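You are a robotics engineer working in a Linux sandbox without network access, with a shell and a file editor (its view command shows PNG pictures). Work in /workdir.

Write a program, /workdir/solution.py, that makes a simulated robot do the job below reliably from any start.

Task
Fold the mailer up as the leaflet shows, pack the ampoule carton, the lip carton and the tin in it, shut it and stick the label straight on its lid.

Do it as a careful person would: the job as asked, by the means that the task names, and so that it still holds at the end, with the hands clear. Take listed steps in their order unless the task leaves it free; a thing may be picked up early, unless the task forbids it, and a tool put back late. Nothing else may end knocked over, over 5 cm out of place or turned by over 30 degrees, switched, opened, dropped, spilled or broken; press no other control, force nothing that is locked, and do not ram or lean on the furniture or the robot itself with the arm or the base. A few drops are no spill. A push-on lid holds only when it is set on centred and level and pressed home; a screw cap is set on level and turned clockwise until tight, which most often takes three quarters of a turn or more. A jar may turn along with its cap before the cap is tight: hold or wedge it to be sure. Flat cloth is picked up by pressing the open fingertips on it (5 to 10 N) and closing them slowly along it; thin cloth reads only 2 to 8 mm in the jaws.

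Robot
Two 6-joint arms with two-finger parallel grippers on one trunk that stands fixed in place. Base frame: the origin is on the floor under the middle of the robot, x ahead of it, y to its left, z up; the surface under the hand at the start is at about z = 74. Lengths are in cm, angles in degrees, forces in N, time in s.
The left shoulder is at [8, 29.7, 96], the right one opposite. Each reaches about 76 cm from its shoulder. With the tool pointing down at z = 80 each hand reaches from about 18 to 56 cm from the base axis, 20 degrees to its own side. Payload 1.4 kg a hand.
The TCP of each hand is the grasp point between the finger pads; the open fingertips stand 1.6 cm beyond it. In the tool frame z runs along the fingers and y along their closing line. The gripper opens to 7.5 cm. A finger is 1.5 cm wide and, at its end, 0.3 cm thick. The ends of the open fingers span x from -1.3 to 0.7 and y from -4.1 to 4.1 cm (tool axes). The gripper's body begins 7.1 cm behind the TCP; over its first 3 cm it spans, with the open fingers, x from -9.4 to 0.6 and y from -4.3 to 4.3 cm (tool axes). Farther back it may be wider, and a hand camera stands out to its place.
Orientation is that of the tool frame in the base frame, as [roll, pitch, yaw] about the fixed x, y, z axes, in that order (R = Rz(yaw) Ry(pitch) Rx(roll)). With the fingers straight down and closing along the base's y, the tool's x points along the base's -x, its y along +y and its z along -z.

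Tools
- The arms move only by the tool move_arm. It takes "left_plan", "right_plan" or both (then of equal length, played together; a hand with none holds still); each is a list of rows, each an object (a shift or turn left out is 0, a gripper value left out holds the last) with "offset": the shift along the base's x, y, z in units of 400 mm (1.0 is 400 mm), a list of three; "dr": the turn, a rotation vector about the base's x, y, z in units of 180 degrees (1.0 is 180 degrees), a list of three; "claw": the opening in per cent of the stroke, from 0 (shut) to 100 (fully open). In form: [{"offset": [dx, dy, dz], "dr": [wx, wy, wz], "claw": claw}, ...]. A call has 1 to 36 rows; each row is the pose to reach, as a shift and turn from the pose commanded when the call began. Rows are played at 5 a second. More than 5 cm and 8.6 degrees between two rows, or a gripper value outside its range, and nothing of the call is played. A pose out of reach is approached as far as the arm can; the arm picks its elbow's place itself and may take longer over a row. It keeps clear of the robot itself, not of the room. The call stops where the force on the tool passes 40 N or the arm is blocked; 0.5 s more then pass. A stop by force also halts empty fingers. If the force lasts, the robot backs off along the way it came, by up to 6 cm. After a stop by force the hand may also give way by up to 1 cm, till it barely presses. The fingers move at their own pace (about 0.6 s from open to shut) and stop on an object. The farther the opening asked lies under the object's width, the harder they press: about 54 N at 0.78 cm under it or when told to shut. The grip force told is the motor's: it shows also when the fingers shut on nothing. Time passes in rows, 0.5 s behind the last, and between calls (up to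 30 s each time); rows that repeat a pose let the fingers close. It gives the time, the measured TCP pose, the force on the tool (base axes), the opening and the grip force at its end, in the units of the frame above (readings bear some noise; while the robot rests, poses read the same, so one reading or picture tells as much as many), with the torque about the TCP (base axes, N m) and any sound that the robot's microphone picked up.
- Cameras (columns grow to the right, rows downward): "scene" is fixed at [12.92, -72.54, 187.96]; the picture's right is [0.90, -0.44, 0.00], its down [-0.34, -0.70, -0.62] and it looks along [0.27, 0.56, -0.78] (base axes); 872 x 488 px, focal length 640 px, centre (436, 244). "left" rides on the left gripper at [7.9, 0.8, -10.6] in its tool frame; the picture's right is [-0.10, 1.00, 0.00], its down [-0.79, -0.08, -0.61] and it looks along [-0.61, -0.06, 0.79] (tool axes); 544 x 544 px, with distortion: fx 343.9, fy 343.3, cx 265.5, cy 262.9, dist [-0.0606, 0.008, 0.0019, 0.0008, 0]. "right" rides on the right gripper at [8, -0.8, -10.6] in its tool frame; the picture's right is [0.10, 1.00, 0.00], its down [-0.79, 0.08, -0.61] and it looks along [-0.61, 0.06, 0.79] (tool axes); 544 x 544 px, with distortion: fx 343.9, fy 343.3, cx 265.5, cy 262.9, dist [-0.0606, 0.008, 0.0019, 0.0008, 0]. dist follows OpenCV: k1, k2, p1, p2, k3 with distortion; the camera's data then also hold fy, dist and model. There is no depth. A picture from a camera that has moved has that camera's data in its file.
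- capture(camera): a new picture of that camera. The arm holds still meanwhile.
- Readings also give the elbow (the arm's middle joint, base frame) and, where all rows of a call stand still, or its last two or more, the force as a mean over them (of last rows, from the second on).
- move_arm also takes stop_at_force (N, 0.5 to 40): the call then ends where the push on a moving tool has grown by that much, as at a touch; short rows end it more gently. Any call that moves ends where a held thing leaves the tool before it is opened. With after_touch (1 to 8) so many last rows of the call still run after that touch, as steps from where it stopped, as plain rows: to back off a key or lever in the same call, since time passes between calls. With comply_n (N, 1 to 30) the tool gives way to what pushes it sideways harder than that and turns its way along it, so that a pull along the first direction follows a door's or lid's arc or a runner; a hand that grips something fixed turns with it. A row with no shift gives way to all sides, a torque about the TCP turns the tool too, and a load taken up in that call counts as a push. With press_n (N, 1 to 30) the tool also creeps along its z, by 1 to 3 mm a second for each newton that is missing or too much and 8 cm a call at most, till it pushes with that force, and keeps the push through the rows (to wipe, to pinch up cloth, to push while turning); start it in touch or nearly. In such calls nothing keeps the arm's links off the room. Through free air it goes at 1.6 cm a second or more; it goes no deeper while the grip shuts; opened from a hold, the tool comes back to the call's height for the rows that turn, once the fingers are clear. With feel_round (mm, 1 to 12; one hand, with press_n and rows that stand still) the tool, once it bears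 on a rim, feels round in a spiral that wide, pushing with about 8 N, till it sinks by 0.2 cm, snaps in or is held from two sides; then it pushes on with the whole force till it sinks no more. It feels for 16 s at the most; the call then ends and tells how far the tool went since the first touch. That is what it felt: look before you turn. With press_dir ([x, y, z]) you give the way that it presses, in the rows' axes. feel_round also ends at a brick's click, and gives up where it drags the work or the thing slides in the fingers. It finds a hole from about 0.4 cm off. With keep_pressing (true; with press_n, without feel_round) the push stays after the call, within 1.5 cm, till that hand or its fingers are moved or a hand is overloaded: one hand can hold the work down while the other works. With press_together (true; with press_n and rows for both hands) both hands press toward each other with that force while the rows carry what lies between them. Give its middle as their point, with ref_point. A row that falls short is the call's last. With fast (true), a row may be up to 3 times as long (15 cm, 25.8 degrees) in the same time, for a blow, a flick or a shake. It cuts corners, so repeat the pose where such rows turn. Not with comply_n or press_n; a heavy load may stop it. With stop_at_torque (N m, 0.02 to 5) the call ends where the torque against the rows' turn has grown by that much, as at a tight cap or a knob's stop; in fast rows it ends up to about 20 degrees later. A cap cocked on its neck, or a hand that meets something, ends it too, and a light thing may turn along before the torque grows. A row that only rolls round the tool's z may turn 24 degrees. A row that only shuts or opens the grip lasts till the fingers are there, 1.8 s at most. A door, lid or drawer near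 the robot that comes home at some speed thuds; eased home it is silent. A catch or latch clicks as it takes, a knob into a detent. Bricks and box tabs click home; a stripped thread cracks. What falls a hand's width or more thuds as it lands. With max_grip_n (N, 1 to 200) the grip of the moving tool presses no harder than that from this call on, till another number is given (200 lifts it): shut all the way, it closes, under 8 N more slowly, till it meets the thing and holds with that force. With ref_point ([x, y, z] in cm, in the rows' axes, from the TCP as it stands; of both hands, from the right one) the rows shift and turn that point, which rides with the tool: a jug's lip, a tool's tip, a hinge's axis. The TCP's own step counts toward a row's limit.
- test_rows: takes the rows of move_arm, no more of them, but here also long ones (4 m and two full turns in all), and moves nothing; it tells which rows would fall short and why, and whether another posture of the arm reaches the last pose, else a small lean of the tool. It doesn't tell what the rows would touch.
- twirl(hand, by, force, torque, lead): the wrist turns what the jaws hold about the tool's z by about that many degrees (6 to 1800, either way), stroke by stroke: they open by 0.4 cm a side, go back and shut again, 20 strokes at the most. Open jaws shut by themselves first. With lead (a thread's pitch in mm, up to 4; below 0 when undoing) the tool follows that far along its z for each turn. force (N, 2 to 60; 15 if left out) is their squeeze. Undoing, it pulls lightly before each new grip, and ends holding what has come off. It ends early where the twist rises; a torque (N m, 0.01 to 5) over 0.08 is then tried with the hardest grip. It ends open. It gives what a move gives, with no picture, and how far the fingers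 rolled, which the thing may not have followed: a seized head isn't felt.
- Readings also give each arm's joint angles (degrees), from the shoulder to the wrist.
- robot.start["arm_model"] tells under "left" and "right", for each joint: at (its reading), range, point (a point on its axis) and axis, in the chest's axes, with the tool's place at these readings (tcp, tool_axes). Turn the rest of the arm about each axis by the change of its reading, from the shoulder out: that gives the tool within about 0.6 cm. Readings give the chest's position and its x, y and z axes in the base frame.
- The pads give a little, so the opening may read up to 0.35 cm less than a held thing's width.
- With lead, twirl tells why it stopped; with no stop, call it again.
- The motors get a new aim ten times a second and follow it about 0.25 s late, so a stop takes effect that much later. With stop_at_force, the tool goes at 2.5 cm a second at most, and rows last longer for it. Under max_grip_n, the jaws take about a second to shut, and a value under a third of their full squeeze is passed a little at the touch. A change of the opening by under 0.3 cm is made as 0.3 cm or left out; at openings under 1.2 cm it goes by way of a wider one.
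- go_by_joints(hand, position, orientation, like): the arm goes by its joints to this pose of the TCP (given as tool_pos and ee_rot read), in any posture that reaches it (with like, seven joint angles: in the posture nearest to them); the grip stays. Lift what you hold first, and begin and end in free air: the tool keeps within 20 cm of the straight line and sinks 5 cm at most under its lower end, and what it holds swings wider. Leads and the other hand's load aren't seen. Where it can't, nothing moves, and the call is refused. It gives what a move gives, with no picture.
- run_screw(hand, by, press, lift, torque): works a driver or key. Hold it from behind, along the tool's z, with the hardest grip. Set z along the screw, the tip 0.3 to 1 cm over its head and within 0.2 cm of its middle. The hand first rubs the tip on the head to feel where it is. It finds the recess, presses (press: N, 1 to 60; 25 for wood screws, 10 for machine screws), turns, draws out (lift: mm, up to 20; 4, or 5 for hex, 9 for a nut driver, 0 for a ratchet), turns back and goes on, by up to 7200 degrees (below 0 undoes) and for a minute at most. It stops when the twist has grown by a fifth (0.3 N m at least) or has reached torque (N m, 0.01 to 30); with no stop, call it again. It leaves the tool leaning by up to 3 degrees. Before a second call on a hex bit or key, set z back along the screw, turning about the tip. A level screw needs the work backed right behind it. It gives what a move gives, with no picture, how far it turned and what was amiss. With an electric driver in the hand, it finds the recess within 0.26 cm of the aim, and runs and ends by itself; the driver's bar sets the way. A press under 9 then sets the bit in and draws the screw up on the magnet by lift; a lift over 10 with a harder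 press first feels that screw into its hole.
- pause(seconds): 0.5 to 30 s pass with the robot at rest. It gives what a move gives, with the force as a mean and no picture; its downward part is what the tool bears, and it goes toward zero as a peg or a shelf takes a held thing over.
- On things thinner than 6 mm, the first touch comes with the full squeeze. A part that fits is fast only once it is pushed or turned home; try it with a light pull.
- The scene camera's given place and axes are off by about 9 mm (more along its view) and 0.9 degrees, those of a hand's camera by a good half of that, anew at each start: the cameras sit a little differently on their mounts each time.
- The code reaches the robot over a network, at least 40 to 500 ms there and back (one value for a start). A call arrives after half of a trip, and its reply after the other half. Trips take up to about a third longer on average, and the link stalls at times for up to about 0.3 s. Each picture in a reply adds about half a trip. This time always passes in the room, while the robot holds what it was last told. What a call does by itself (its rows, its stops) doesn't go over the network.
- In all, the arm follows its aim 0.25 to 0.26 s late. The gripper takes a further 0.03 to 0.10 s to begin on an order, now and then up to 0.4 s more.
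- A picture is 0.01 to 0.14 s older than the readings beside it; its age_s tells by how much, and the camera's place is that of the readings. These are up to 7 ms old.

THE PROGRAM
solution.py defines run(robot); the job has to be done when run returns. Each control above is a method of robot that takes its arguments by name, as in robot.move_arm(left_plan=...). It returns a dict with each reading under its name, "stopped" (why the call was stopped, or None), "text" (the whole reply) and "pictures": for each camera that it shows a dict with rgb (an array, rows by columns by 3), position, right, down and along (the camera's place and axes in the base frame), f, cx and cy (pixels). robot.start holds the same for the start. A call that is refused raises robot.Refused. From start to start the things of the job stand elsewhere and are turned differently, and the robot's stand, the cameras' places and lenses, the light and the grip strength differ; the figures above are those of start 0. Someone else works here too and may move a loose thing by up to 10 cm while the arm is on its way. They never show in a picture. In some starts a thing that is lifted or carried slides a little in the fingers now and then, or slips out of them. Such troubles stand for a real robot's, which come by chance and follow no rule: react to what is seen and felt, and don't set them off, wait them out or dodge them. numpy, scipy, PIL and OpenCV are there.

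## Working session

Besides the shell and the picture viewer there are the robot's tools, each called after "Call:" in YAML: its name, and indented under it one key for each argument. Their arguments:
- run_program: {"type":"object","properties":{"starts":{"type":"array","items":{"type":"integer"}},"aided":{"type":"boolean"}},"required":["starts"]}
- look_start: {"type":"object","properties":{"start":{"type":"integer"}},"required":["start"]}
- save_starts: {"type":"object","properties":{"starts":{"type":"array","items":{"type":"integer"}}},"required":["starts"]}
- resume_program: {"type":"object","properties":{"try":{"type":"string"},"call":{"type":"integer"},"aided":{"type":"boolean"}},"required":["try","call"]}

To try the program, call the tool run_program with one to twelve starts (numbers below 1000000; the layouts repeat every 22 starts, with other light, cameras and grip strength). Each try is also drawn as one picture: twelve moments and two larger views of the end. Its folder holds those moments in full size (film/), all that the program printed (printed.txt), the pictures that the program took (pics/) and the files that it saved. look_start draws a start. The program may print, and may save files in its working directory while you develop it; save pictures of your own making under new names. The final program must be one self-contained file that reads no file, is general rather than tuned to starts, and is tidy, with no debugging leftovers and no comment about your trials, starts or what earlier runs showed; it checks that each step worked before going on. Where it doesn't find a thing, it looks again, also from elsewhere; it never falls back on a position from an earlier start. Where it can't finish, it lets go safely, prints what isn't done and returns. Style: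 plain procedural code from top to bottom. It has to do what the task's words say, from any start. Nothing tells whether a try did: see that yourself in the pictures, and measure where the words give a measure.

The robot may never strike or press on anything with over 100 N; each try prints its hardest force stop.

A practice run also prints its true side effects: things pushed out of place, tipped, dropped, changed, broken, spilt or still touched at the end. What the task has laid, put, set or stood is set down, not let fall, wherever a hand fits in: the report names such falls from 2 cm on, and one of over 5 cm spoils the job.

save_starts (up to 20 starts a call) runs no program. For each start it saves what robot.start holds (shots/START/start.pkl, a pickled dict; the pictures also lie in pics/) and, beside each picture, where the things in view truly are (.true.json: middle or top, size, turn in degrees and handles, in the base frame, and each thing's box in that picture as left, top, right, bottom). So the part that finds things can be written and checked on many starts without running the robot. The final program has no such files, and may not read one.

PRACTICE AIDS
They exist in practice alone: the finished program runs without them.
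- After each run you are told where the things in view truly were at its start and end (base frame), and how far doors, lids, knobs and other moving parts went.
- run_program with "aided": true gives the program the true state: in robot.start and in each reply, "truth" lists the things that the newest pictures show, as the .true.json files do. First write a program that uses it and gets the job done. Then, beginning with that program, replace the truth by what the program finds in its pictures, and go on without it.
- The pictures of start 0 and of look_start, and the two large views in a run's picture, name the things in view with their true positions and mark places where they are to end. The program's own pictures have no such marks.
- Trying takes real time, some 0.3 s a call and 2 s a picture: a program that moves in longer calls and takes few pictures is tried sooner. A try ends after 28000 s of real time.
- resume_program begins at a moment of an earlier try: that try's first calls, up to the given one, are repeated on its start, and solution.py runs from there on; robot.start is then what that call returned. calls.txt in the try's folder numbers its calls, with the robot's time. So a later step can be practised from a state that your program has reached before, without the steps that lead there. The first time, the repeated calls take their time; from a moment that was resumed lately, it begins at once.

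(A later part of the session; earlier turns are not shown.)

```bash
cd /workdir; ls; wc -l src/* dev/*.py
```

```text
dev
old
pics
runs
shots
solution.py
src
start0
v
   282 src/10_arm.py
   229 src/20_mailer.py
   237 src/30_vision.py
   357 src/40_fold.py
   102 src/45_walls.py
    76 src/50_pack.py
   102 src/55_lid.py
    80 src/60_label.py
   115 dev/aid.py
    24 dev/all.py
    34 dev/base.py
    26 dev/coll.py
    19 dev/coll0.py
    27 dev/e2.py
    56 dev/e3.py
    32 dev/e_lift.py
    74 dev/exp.py
    38 dev/kin.py
    12 dev/p1.py
    15 dev/p2.py
    12 dev/p3.py
    15 dev/p4.py
     1 dev/probes.py
    14 dev/sheet.py
    13 dev/t1.py
     6 dev/t10.py
    24 dev/t11.py
    29 dev/t2.py
    17 dev/t3.py
    21 dev/t4.py
    33 dev/t5.py
    48 dev/t6.py
     8 dev/t7.py
    26 dev/t8.py
    16 dev/t9.py
     6 dev/truthlook.py
    49 dev/vis.py
  2275 total
```

```bash
cd /workdir; cat src/10_arm.py src/20_mailer.py
```

```text
"""Folds the mailer, packs the three goods in it, shuts it and sticks the label on its lid.

Lengths are in cm, angles in degrees and forces in N. Places on the mailer are given as
(u, v, z): u along the floor to the right, v toward the lid, z above the table. A hand's
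strokes are written as for the right hand, and mirrored in u for the left.
"""
import re
from collections import namedtuple
from itertools import product
from types import SimpleNamespace

import cv2
import numpy as np
from scipy.optimize import least_squares
from scipy.spatial import cKDTree
from scipy.spatial.transform import Rotation

HANDS = ('left', 'right')
OTHER = {'left': 'right', 'right': 'left'}
OUTWARD = {'left': -1, 'right': 1}
TABLE = 74.0
X, Y, Z = np.eye(3)
S = SimpleNamespace()


class Failed(Exception):
    """A step that could not be done."""


# ---------------------------------------------------------------- geometry

def about(axis, degrees):
    return Rotation.from_rotvec(np.multiply.outer(degrees, axis), degrees=True).as_matrix()


def turn_between(a, b):
    """The rotation vector, in degrees, that takes orientation a to b."""
    return Rotation.from_matrix(b @ np.swapaxes(a, -1, -2)).as_rotvec(degrees=True)


def turned(vector):
    return Rotation.from_rotvec(vector, degrees=True).as_matrix()


def cos_sin(degrees):
    return np.cos(np.radians(degrees)), np.sin(np.radians(degrees))


def wrap(degrees, period=360):
    return (degrees + period / 2) % period - period / 2


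def length(vectors):
    return np.linalg.norm(vectors, axis=-1)


# ---------------------------------------------------------------- the arms

LIMITS = np.array([[-148, 173], [-88, 118], [22, 175], [-88, 88], [2, 178], [-118, 118]], float)
STIFFNESS = np.array([80, 80, 80, 10, 10, 10.0])
JOINT_FRICTION = np.array([0.3, 0.9, 0.55, 0.45, 0.4, 0.4])
TOOL_DOWN = np.diag([-1.0, 1.0, -1.0])
FINGERTIP = 1.6
WRIST_TO_TIP = np.array([4.4, 0, 16.63 + FINGERTIP])
FULL_GAP = 7.5
BEAM = (16.3, 88.7)


def row_of_balls(link, first, last, radius, count):
    return [(link, *centre, radius) for centre in np.linspace(first, last, count)]


# Link (upper arm, forearm, wrist, hand), centre in that link's frame and radius.
ARM_BALLS = np.array(
    row_of_balls(0, (0, 0, 13), (0, 0, 26.4), 4.2, 3)
    + row_of_balls(1, (0, 0, 0), (2.3, 0, 6), 5.5, 2)
    + row_of_balls(1, (4, 0, 7), (21, 0, 5), 3.2, 6)
    + row_of_balls(1, (24.6, 0, 6), (24.6, 0, 6), 4.6, 1)
    + row_of_balls(2, (0.4, 0, 6), (4.5, 0, 2.6), 2.9, 3)
    + row_of_balls(2, (5, 0, 0), (7.2, 0, -1.2), 2.8, 2)
    + row_of_balls(2, (7.5, 0, 1), (7.5, 0, 2.4), 2.6, 2)
    + row_of_balls(3, (-4.4, 0, -19.6), (-4.4, 0, -13.6), 3.0, 3)
    + row_of_balls(3, (-8, -2.9, -10.2), (-0.8, -2.9, -10.2), 1.6, 4)
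    + row_of_balls(3, (-8, 2.9, -10.2), (-0.8, 2.9, -10.2), 1.6, 4)
    + row_of_balls(3, (-8, 0, -10.2), (-0.8, 0, -10.2), 1.6, 2)
    + row_of_balls(3, (1, 0, -13.1), (6, 0, -13.1), 1.2, 3)
    + row_of_balls(3, (8.5, 0, -13), (8.5, 0, -13), 2.2, 1))
# A finger as balls: x and z from its tip, and radius.
FINGER_BALLS = np.array([(0, -0.5, 0.5), (-0.4, -2, 0.7), (0, -4, 0.7), (-2.3, -4, 0.7),
                         (-0.2, -6.6, 0.9), (-2.2, -6.6, 0.9), (-4.2, -6.6, 0.9)])

NO_LOAD = np.zeros((0, 4))

# A waypoint: the middle between the fingertips, the tool's axes, the push and the opening.
Way = namedtuple('Way', 'p R push gap')


def shoulder(hand):
    return np.array([6, -30.0 * OUTWARD[hand], 96])


def joints_for(hand, p, R):
    """Joint angles for stacks of fingertip poses; an elbow angle of zero marks those out of reach."""
    side = -OUTWARD[hand]
    wrist = p - R @ WRIST_TO_TIP - shoulder(hand)
    azimuth = np.degrees(np.arctan2(wrist[:, 1], wrist[:, 0]))
    pitch, roll, spin = Rotation.from_matrix(about(Z, -azimuth) @ R @ TOOL_DOWN).as_euler('YXZ', degrees=True).T
    out = length(wrist[:, :2]) - 2 + 7.4 * cos_sin(pitch)[1]
    up = wrist[:, 2] + 7.4 * cos_sin(pitch)[0]
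    upper, fore = 26.4, np.hypot(24.5, 6)
    cosine = (out ** 2 + up ** 2 - upper ** 2 - fore ** 2) / (2 * upper * fore)
    bend = np.arccos(np.clip(cosine, -1, 1))
    second = np.degrees(np.arctan2(out, up) - np.arctan2(fore * np.sin(bend), upper + fore * np.cos(bend)))
    third = np.degrees(bend + np.arctan2(6, 24.5)) - 100 * np.maximum(cosine - 1, 0)
    return np.column_stack([-side * azimuth, second, third, pitch - second - third + 180, 90 + side * roll, side * spin])


def link_frames(hand, q):
    """Origins and axes of the upper arm, the forearm, the wrist and the fingertips."""
    side = -OUTWARD[hand]
    swing = about(Z, -side * q[:, 0])
    upper = swing @ about(Y, q[:, 1])
    fore = upper @ about(Y, q[:, 2] - 90)
    wrist = fore @ about(Y, q[:, 3] - 90)
    tool = wrist @ about(X, side * (q[:, 4] - 90)) @ about(Z, side * q[:, 5]) @ TOOL_DOWN
    root = shoulder(hand) + swing @ [2, 0, 0]
    elbow = root + upper @ [0, 0, 26.4]
    joint = elbow + fore @ [24.5, 0, 6] + wrist @ [0, 0, -7.4]
    return np.stack([root, elbow, joint, joint + tool @ WRIST_TO_TIP], 1), np.stack([upper, fore, wrist, tool], 1)


def tip_poses(hand, q):
    origins, axes = link_frames(hand, q)
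    return origins[:, 3], axes[:, 3]


def joints_of(hand, ways):
    return joints_for(hand, np.array([w.p for w in ways]), np.array([w.R for w in ways]))


def yielding(hand, q):
    """By how many degrees each joint gives way to one newton at the fingertips, along each axis."""
    here = tip_poses(hand, q)[0]
    levers = np.stack([tip_poses(hand, q + nudge)[0] - here for nudge in 0.01 * np.eye(6)], 1) / np.radians(0.01) / 100
    return np.degrees(levers / STIFFNESS[:, None])


def loaded_joints(hand, ways):
    """The joint angles of the waypoints, and those to command so that the soft joints give their push."""
    q, push = joints_of(hand, ways), np.array([w.push for w in ways])
    return q, (q + np.einsum('njk,nk->nj', yielding(hand, q), push) if push.any() else q)


def limit_margin(q):
    return min((q - LIMITS[:, 0]).min(), (LIMITS[:, 1] - q).min())


def arm_balls(hand, q, gaps):
    """Centres (row, ball, xyz) and radii of the balls that fill the arm, then its fingers, then what they hold."""
    origins, axes = link_frames(hand, q)
    link = ARM_BALLS[:, 0].astype(int)
    centres = [origins[:, link] + np.einsum('nbij,bj->nbi', axes[:, link], ARM_BALLS[:, 1:4])]
    for side in (-1, 1):
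        across = side * (np.asarray(gaps)[:, None] / 2 + 0.1 - 0.1 * FINGER_BALLS[:, 1])
        local = np.stack(np.broadcast_arrays(FINGER_BALLS[:, 0], across, FINGER_BALLS[:, 1]), -1)
        centres.append(origins[:, 3:] + np.einsum('nij,nbj->nbi', axes[:, 3], local))
    load = S.load[hand]
    centres.append(origins[:, 3:] + np.einsum('nij,bj->nbi', axes[:, 3], load[:, :3]))
    return np.concatenate(centres, 1), np.r_[ARM_BALLS[:, 4], FINGER_BALLS[:, 2], FINGER_BALLS[:, 2], load[:, 3]]


def between(a, b, share):
    return Way(a.p + share * (b.p - a.p), turned(share * turn_between(a.R, b.R)) @ a.R,
               a.push + share * (b.push - a.push), a.gap + share * (b.gap - a.gap))


def steps_between(a, b, cm, degrees):
    return max(1, int(np.ceil(max(length(b.p - a.p) / cm, length(turn_between(a.R, b.R)) / degrees,
                                  length(b.push - a.push) / 8, abs(b.gap - a.gap) / (1.2 * cm)))))


def filled(plans, cm, degrees):
    """The hands' waypoints with steps between them, in equal number for each hand."""
    dense = {hand: [ways[0]] for hand, ways in plans.items()}
    for k in range(1, len(next(iter(plans.values())))):
        count = max(steps_between(ways[k - 1], ways[k], cm, degrees) for ways in plans.values())
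        for hand, ways in plans.items():
            dense[hand] += [between(ways[k - 1], ways[k], (i + 1) / count) for i in range(count)]
    return dense


# ---------------------------------------------------------------- moving

def reading(hand):
    """The fingertips' pose as the robot reads it."""
    R = Rotation.from_euler('xyz', S.reply[hand + '_ee_rot'], degrees=True).as_matrix()
    return Way(S.reply[hand + '_tool_pos'] + FINGERTIP * R[:, 2], R, np.zeros(3), S.reply[hand + '_finger_gap'])


def felt(hand):
    """The push of the fingertips, from how far the joints lag behind their command."""
    now, sent = joints_of(hand, [reading(hand), S.sent[hand]])
    return np.linalg.lstsq(yielding(hand, now[None])[0], sent - now - S.lead[hand] * JOINT_FRICTION)[0]


def start_from_reading(hand, gap):
    S.aim[hand] = S.sent[hand] = reading(hand)._replace(gap=gap)
    S.lead[hand] = np.zeros(6)


def commands(hand, ways):
    """Poses to command for these waypoints, ahead of them by the load and by the joints' friction."""
    q = loaded_joints(hand, ways)[1]
    if limit_margin(q[1:]) < -3:
        raise Failed(f'the {hand} hand cannot reach a place')
    leads = [S.lead[hand]]
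    for step in np.diff(q, axis=0):
        leads.append(np.clip(leads[-1] + step / 0.25, -1, 1))
    S.lead[hand] = leads[-1]
    q = np.clip(q + np.array(leads) * JOINT_FRICTION, LIMITS[:, 0] + 0.5, LIMITS[:, 1] - 0.5)
    poses = [Way(p, R, np.zeros(3), w.gap) for p, R, w in zip(*tip_poses(hand, q), ways)]
    return [S.sent[hand]] + poses[1:]


def row_for(origin, way):
    shift = way.p - origin.p - FINGERTIP * (way.R[:, 2] - origin.R[:, 2])
    return {'offset': (shift / 40).tolist(), 'dr': (turn_between(origin.R, way.R) / 180).tolist(),
            'claw': float(np.clip(100 * way.gap / FULL_GAP, 0, 100))}


def out_of_reach():
    misses = re.findall(r'short by ([\d.]+) cm and ([\d.]+) degree', S.reply['text'])
    return any(float(cm) > 1.5 or float(degrees) > 8 for cm, degrees in misses)


def move(plans, cm=3.5, degrees=7, settle=1, carrying=False, **options):
    """Takes the hands through their waypoints together. Tells whether they went without a stop.

    Card that slides off a finger also stops a call; unless a thing is being carried, the hands then go on.
    """
    dense = filled({hand: [S.aim[hand], *ways] for hand, ways in plans.items()}, cm, degrees)
    rows = {hand: commands(hand, ways) for hand, ways in dense.items()}
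    rows = {hand: ways + ways[-1:] * settle for hand, ways in rows.items()}
    for _ in range(20):
        rows = filled({hand: [S.sent[hand], *ways[1:]] for hand, ways in rows.items()}, 4.6, 8.3)
        S.reply = S.robot.move_arm(**{hand + '_plan': [row_for(ways[0], w) for w in ways[1:37]]
                                      for hand, ways in rows.items()}, **options)
        stopped = S.reply['stopped'] or ''
        S.clicks += S.reply['text'].count('click')
        if stopped or out_of_reach():
            held, aims = dict(S.sent), dict(S.aim)
            for hand in HANDS if stopped else plans:
                start_from_reading(hand, S.sent[hand].gap)
            if carrying or 'left the tool' not in stopped:
                return False
            S.aim.update(aims)
            rows = {hand: ways[int(re.search(r'row (\d+)', stopped)[1]) - 1:] for hand, ways in rows.items()}
            rows = {hand: rows.get(hand, [held[hand]] * len(rows[next(iter(rows))])) for hand in HANDS}
            continue
        rows = {hand: ways[min(36, len(ways) - 1):] for hand, ways in rows.items()}
        S.sent.update({hand: ways[0] for hand, ways in rows.items()})
        if len(rows[next(iter(rows))]) == 1:
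            S.aim.update({hand: ways[-1] for hand, ways in plans.items()})
            return True
    return False


def together(plans, cm=1.2, **options):
    if not move(plans, cm, **options):
        raise Failed('a hand was stopped on its way')


def stroke(hand, ways, cm=1.2, **options):
    together({hand: ways}, cm, **options)


def grip(hand, gap, force=200, wait=0):
    stroke(hand, [S.aim[hand]._replace(gap=gap)], cm=FULL_GAP, settle=1 + round(5 * wait), max_grip_n=force)


def shifted(way, shift):
    return way._replace(p=way.p + shift, push=np.zeros(3))


# ---------------------------------------------------------------- the mailer

CARD = 0.3
FLOOR_U, FLOOR_V, WALL = 10.33, 5.65, 6.8
EAR_U, TOP_U, INNER_U, FLAP_U = 10.0, 17.12, 17.8, 24.32
LID_V, TUCK_V, WING_U = 12.45, 23.38, 9.25
EAR = np.array([(EAR_U, 6.03), (15.1, 6.03), (15.1, 10.75), (12.7, 12.1), (EAR_U, 12.2)])
WING = np.array([(WING_U, 12.72), (10.2, 12.85), (11.4, 13.35), (13.05, 14.7), (15.02, 17.3), (15.02, 20.7), (WING_U, 22.85)])
NOTCH = np.array([(-1.15, 0), (-0.95, 0.55), (-0.55, 0.92), (0, 1.05), (0.55, 0.92), (0.95, 0.55), (1.15, 0)]) - (0, LID_V)
TAB = np.array([(FLAP_U, 1.85), (FLAP_U + 0.25, 2.2), (FLAP_U + 0.25, 3.65), (FLAP_U, 4.0)])

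# A panel: the one it hangs on, a point of its hinge, the way it runs from there, and its flat outline.
Panel = namedtuple('Panel', 'parent hinge runs outline')


def rectangle(u0, u1, v0, v1):
    return np.array([(u0, v0), (u1, v0), (u1, v1), (u0, v1)])


def blank_panels():
    panels = {
        'floor': Panel(None, (0, 0), Y, rectangle(-FLOOR_U, FLOOR_U, -FLOOR_V, FLOOR_V)),
        'front wall': Panel('floor', (0, -FLOOR_V), -Y, np.vstack([rectangle(EAR_U, -EAR_U, -FLOOR_V, -LID_V)[[3, 0, 1, 2]], NOTCH])),
        'back wall': Panel('floor', (0, FLOOR_V), Y, rectangle(-EAR_U, EAR_U, FLOOR_V, LID_V)),
        'lid': Panel('back wall', (0, LID_V), Y, rectangle(-WING_U, WING_U, LID_V, TUCK_V)),
        'tuck flap': Panel('lid', (0, TUCK_V), Y, np.array([(-8.75, TUCK_V), (8.75, TUCK_V), (8.75, 27.5), (8.2, 28.9),
                                                           (6.8, 29.5), (-6.8, 29.5), (-8.2, 28.9), (-8.75, 27.5)]))}
    for side, s in OUTWARD.items():
        for name, parent, hinge, outline in (
                ('front ear', 'front wall', EAR_U, EAR * (1, -1)),
                ('back ear', 'back wall', EAR_U, EAR),
                ('wing', 'lid', WING_U, WING),
                ('outer wall', 'floor', FLOOR_U, rectangle(FLOOR_U, TOP_U, -FLOOR_V, FLOOR_V)),
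                ('wall top', side + ' outer wall', TOP_U, rectangle(TOP_U, INNER_U, -5.35, 5.35)),
                ('inner wall', side + ' wall top', INNER_U,
                 np.array([(INNER_U, -5.3), (FLAP_U, -5), *TAB[::-1] * (1, -1), *TAB, (FLAP_U, 5), (INNER_U, 5.3)]))):
            panels[f'{side} {name}'] = Panel(parent, (s * hinge, 0), s * X, outline * (s, 1))
    return panels


PANELS = blank_panels()
SLOTS = [rectangle(9.42, 9.88, 1.77, 4.12) * signs for signs in product((-1, 1), (-1, 1))]


def panel_frames(folds):
    """For each panel the turn and shift that take its flat outline to its place on the mailer."""
    frames = {None: (np.eye(3), CARD / 2 * Z)}
    for name, panel in PANELS.items():
        R, t = frames[panel.parent]
        fold, hinge = about(np.cross(panel.runs, Z), folds.get(name, 0.0)), np.array([*panel.hinge, 0])
        frames[name] = R @ fold, t + R @ (hinge - fold @ hinge)
    return frames


def grid_in(outline, step):
    low, high = outline.min(0), outline.max(0)
    axes = [np.linspace(a, b, int(np.ceil((b - a) / step)) + 1) for a, b in zip(low, high)]
    contour = outline.astype(np.float32)
    return np.array([p for p in product(*axes) if cv2.pointPolygonTest(contour, p, True) > -0.2])


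def along_outline(outline, step):
    return np.vstack([np.linspace(a, b, int(np.ceil(length(b - a) / step)), endpoint=False)
                      for a, b in zip(outline, np.roll(outline, -1, 0))])


PANEL_POINTS = {name: grid_in(panel.outline, 1.3) for name, panel in PANELS.items()}
BLANK_OUTLINE = np.pad(np.vstack([along_outline(panel.outline, 3) for panel in PANELS.values()]), ((0, 0), (0, 1)))


def placed(pose, points):
    """Points of a thing's own frame in the base frame, for its pose (x, y, yaw) on the table."""
    return np.asarray(points) @ about(Z, pose[2]).T + (pose[0], pose[1], TABLE)


def mailer_points(folds, without=()):
    frames = panel_frames(folds)
    return placed(S.mailer, np.vstack([points @ frames[name][0][:, :2].T + frames[name][1]
                                       for name, points in PANEL_POINTS.items() if name not in without]))


def tool(lean=0, forward=0, yaw=0, spin=0):
    """Tool axes on the mailer. At zero the fingers point down and close along u, with the camera in front.

    The hand leans out to its own side and the fingers point forward; a spin of 90 puts the camera outside.
    """
    return about(Z, -yaw) @ about(Y, lean) @ about(X, forward) @ about(Z, spin + 90) @ TOOL_DOWN


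def at(hand, place, R, gap=0.0, push=(0, 0, 0), finger=None, pose=None):
    """A waypoint on the mailer, mirrored for the left hand.

    With finger (a direction), it is the tip of the finger on that side that comes to the place.
    """
    place = np.array(place, float)
    if finger is not None:
        place -= np.sign(R[:, 1] @ finger) * gap / 2 * R[:, 1]
    pose = S.mailer if pose is None else pose
    to_base = about(Z, pose[2]) @ np.diag([OUTWARD[hand], 1, 1])
    return Way(placed(pose, np.zeros(3)) + to_base @ place + S.slip[hand],
               S.twist[hand] @ to_base @ R @ np.diag([1, OUTWARD[hand], 1]), to_base @ np.array(push, float), gap)


def dip(R):
    """How far the lowest corner of the shut fingers lies under the middle of their tips."""
    return 0.5 * abs(R[2, 0]) + 0.3 * abs(R[2, 1])


def tip_on_mailer(hand):
    offset = reading(hand).p - S.slip[hand] - placed(S.mailer, np.zeros(3))
    return offset @ about(Z, S.mailer[2]) * (OUTWARD[hand], 1, 1)


# ---------------------------------------------------------------- choosing postures and routes

SIZES = {'tray': (13, 30, 2.2), 'feeder': (12, 11.8, 7.6), 'label': (6, 8, 7.6)}


def obstacles(without=(), sweeps=()):
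    """Points of all that stands on the table, with the mailer also in the given further states of folding."""
    clouds = [mailer_points({**S.folds, **folds}, without) for folds in ({}, *sweeps)]
    for name, (width, depth, height) in SIZES.items():
        if name in S.places and name not in without:
            top = grid_in(rectangle(-width / 2, width / 2, -depth / 2, depth / 2), 1.5)
            clouds += [placed(S.places[name], np.c_[top, np.full(len(top), z)]) for z in np.arange(height, 0, -2.5)]
    points = np.vstack([*clouds, shoulder('left') - 50 * X])
    return cKDTree(points[points[:, 2] > TABLE + 0.9])


def swept(hand, ways):
    """The balls that the arm fills along these waypoints, as it stands and as it is commanded."""
    dense = filled({hand: list(ways)}, 3, 10)[hand]
    q, commanded = loaded_joints(hand, dense)
    gaps, strain = [w.gap for w in dense], length((commanded - q)[:, 3:] * (1.4, 1, 0.5)).max()
    if commanded is not q:
        q, gaps = np.vstack([q, commanded]), gaps * 2
    centres, radii = arm_balls(hand, q, gaps)
    trees = {radius: cKDTree(centres[:, radii == radius].reshape(-1, 3)) for radius in np.unique(radii)}
    return SimpleNamespace(q=q, centres=centres, radii=radii, real=len(dense), strain=strain, trees=trees)


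def room_for(arm, cloud, other):
    """For each step, the least room between an arm and the other arm, the robot's beam, the table and the things on it."""
    centres = arm.centres[:arm.real]
    rooms = [(cloud.query(centres, distance_upper_bound=9)[0] - arm.radii).min(1),
             (centres[..., 2] - TABLE - arm.radii)[:, :len(ARM_BALLS)].min(1)]
    ahead, above = arm.centres[:, 5:, 0] - BEAM[0], arm.centres[:, 5:, 2] - BEAM[1]
    rooms.append((np.hypot(np.maximum(ahead, 0), np.maximum(above, 0)) - arm.radii[5:]).min(1))
    for radius, tree in other.trees.items() if other else ():
        rooms.append((tree.query(arm.centres, distance_upper_bound=radius + 10)[0] - arm.radii).min(1) - radius - 1)
    return np.concatenate(rooms).reshape(-1, arm.real).min(0)


def trouble(hand, ways, cloud, other):
    """A cost that grows as the waypoints near the joints' limits, a stretched arm, a strained wrist or a collision."""
    arm = swept(hand, ways)
    margin = limit_margin(arm.q)
    if margin < 1:
        return 1000 - margin
    room = room_for(arm, cloud, other).min()
    return (max(7 - margin, 0) + 0.1 * max(55 - arm.q[:, 2].min(), 0) + 0.3 * max(arm.strain - 9, 0) + 5 * max(arm.strain - 16, 0)
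            + 4 * max(1.5 - room, 0) + 30 * max(0.3 - room, 0))


def standing(hand):
    return swept(hand, [S.aim[hand]])


def choose(hand, make, cloud, other, **choices):
    """The arguments for make whose waypoints are the least trouble. Of each choice the first is liked best."""
    ranked = sorted(product(*(enumerate(values) for values in choices.values())), key=lambda c: sum(k for k, _ in c))
    best, least = None, np.inf
    for combination in ranked:
        cost = 0.5 * sum(k for k, _ in combination)
        if cost >= least:
            break
        arguments = dict(zip(choices, (value for _, value in combination)))
        cost += trouble(hand, make(**arguments), cloud, other)
        if cost < least:
            best, least = arguments, cost
    if least >= 1000:
        raise Failed(f'the {hand} hand finds no posture for its work')
    return best


def by_joints(hand, nodes):
    """Waypoints that lead from node to node evenly in all joints."""
    q = joints_of(hand, nodes)
    ways = []
    for k, node in enumerate(nodes[1:]):
        if 0 in (k, len(nodes) - 2 - k) and length(node.p - nodes[k].p) == 0:
            continue
        count = steps_between(nodes[k], node, 3, 6)
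        inner = tip_poses(hand, np.linspace(q[k], q[k + 1], count + 1))
        gaps = np.linspace(nodes[k].gap, node.gap, count + 1)
        ways += [Way(p, R, np.zeros(3), gap) for p, R, gap in zip(*inner, gaps)][1:-1] + [node]
    return ways


def parked(hand, gap):
    return Way(np.array([31, -27.0 * OUTWARD[hand], TABLE + 20]), TOOL_DOWN, np.zeros(3), gap)


def travel(hand, goal, **options):
    """Goes through free air by the most direct route that keeps clear."""
    here = shifted(S.aim[hand], 0)
    cloud, other, out = obstacles(), standing(OTHER[hand]), -OUTWARD[hand] * Y
    detours = [0 * Z, 5 * Z, 5 * out + 2 * Z, 3 * Z - 6 * X, 11 * Z, 7 * out + 3 * Z - 8 * X, 9 * Z - 7 * X, 12 * out + 6 * Z - 4 * X]
    best, least = None, np.inf
    for first, last in sorted(product(detours, detours), key=lambda pair: length(np.array(pair)).sum()):
        cost = 0.15 * (length(first) + length(last))
        if cost >= least:
            break
        ways = by_joints(hand, [here, shifted(here, first), shifted(goal, last), goal])
        arm = swept(hand, [here, *ways])
        if limit_margin(arm.q) > -2:
            room = room_for(arm, cloud, other)
            cost += (np.maximum(3 - room, 0) ** 2).sum() + 30 * max(0.5 - room.min(), 0) + max(3 - limit_margin(arm.q), 0)
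            if cost < least:
                best, least = ways, cost
    if best is None:
        raise Failed(f'the {hand} hand finds no way to its work')
    stroke(hand, best, cm=4, degrees=8, **options)


def park(hand):
    travel(hand, parked(hand, S.aim[hand].gap))
```

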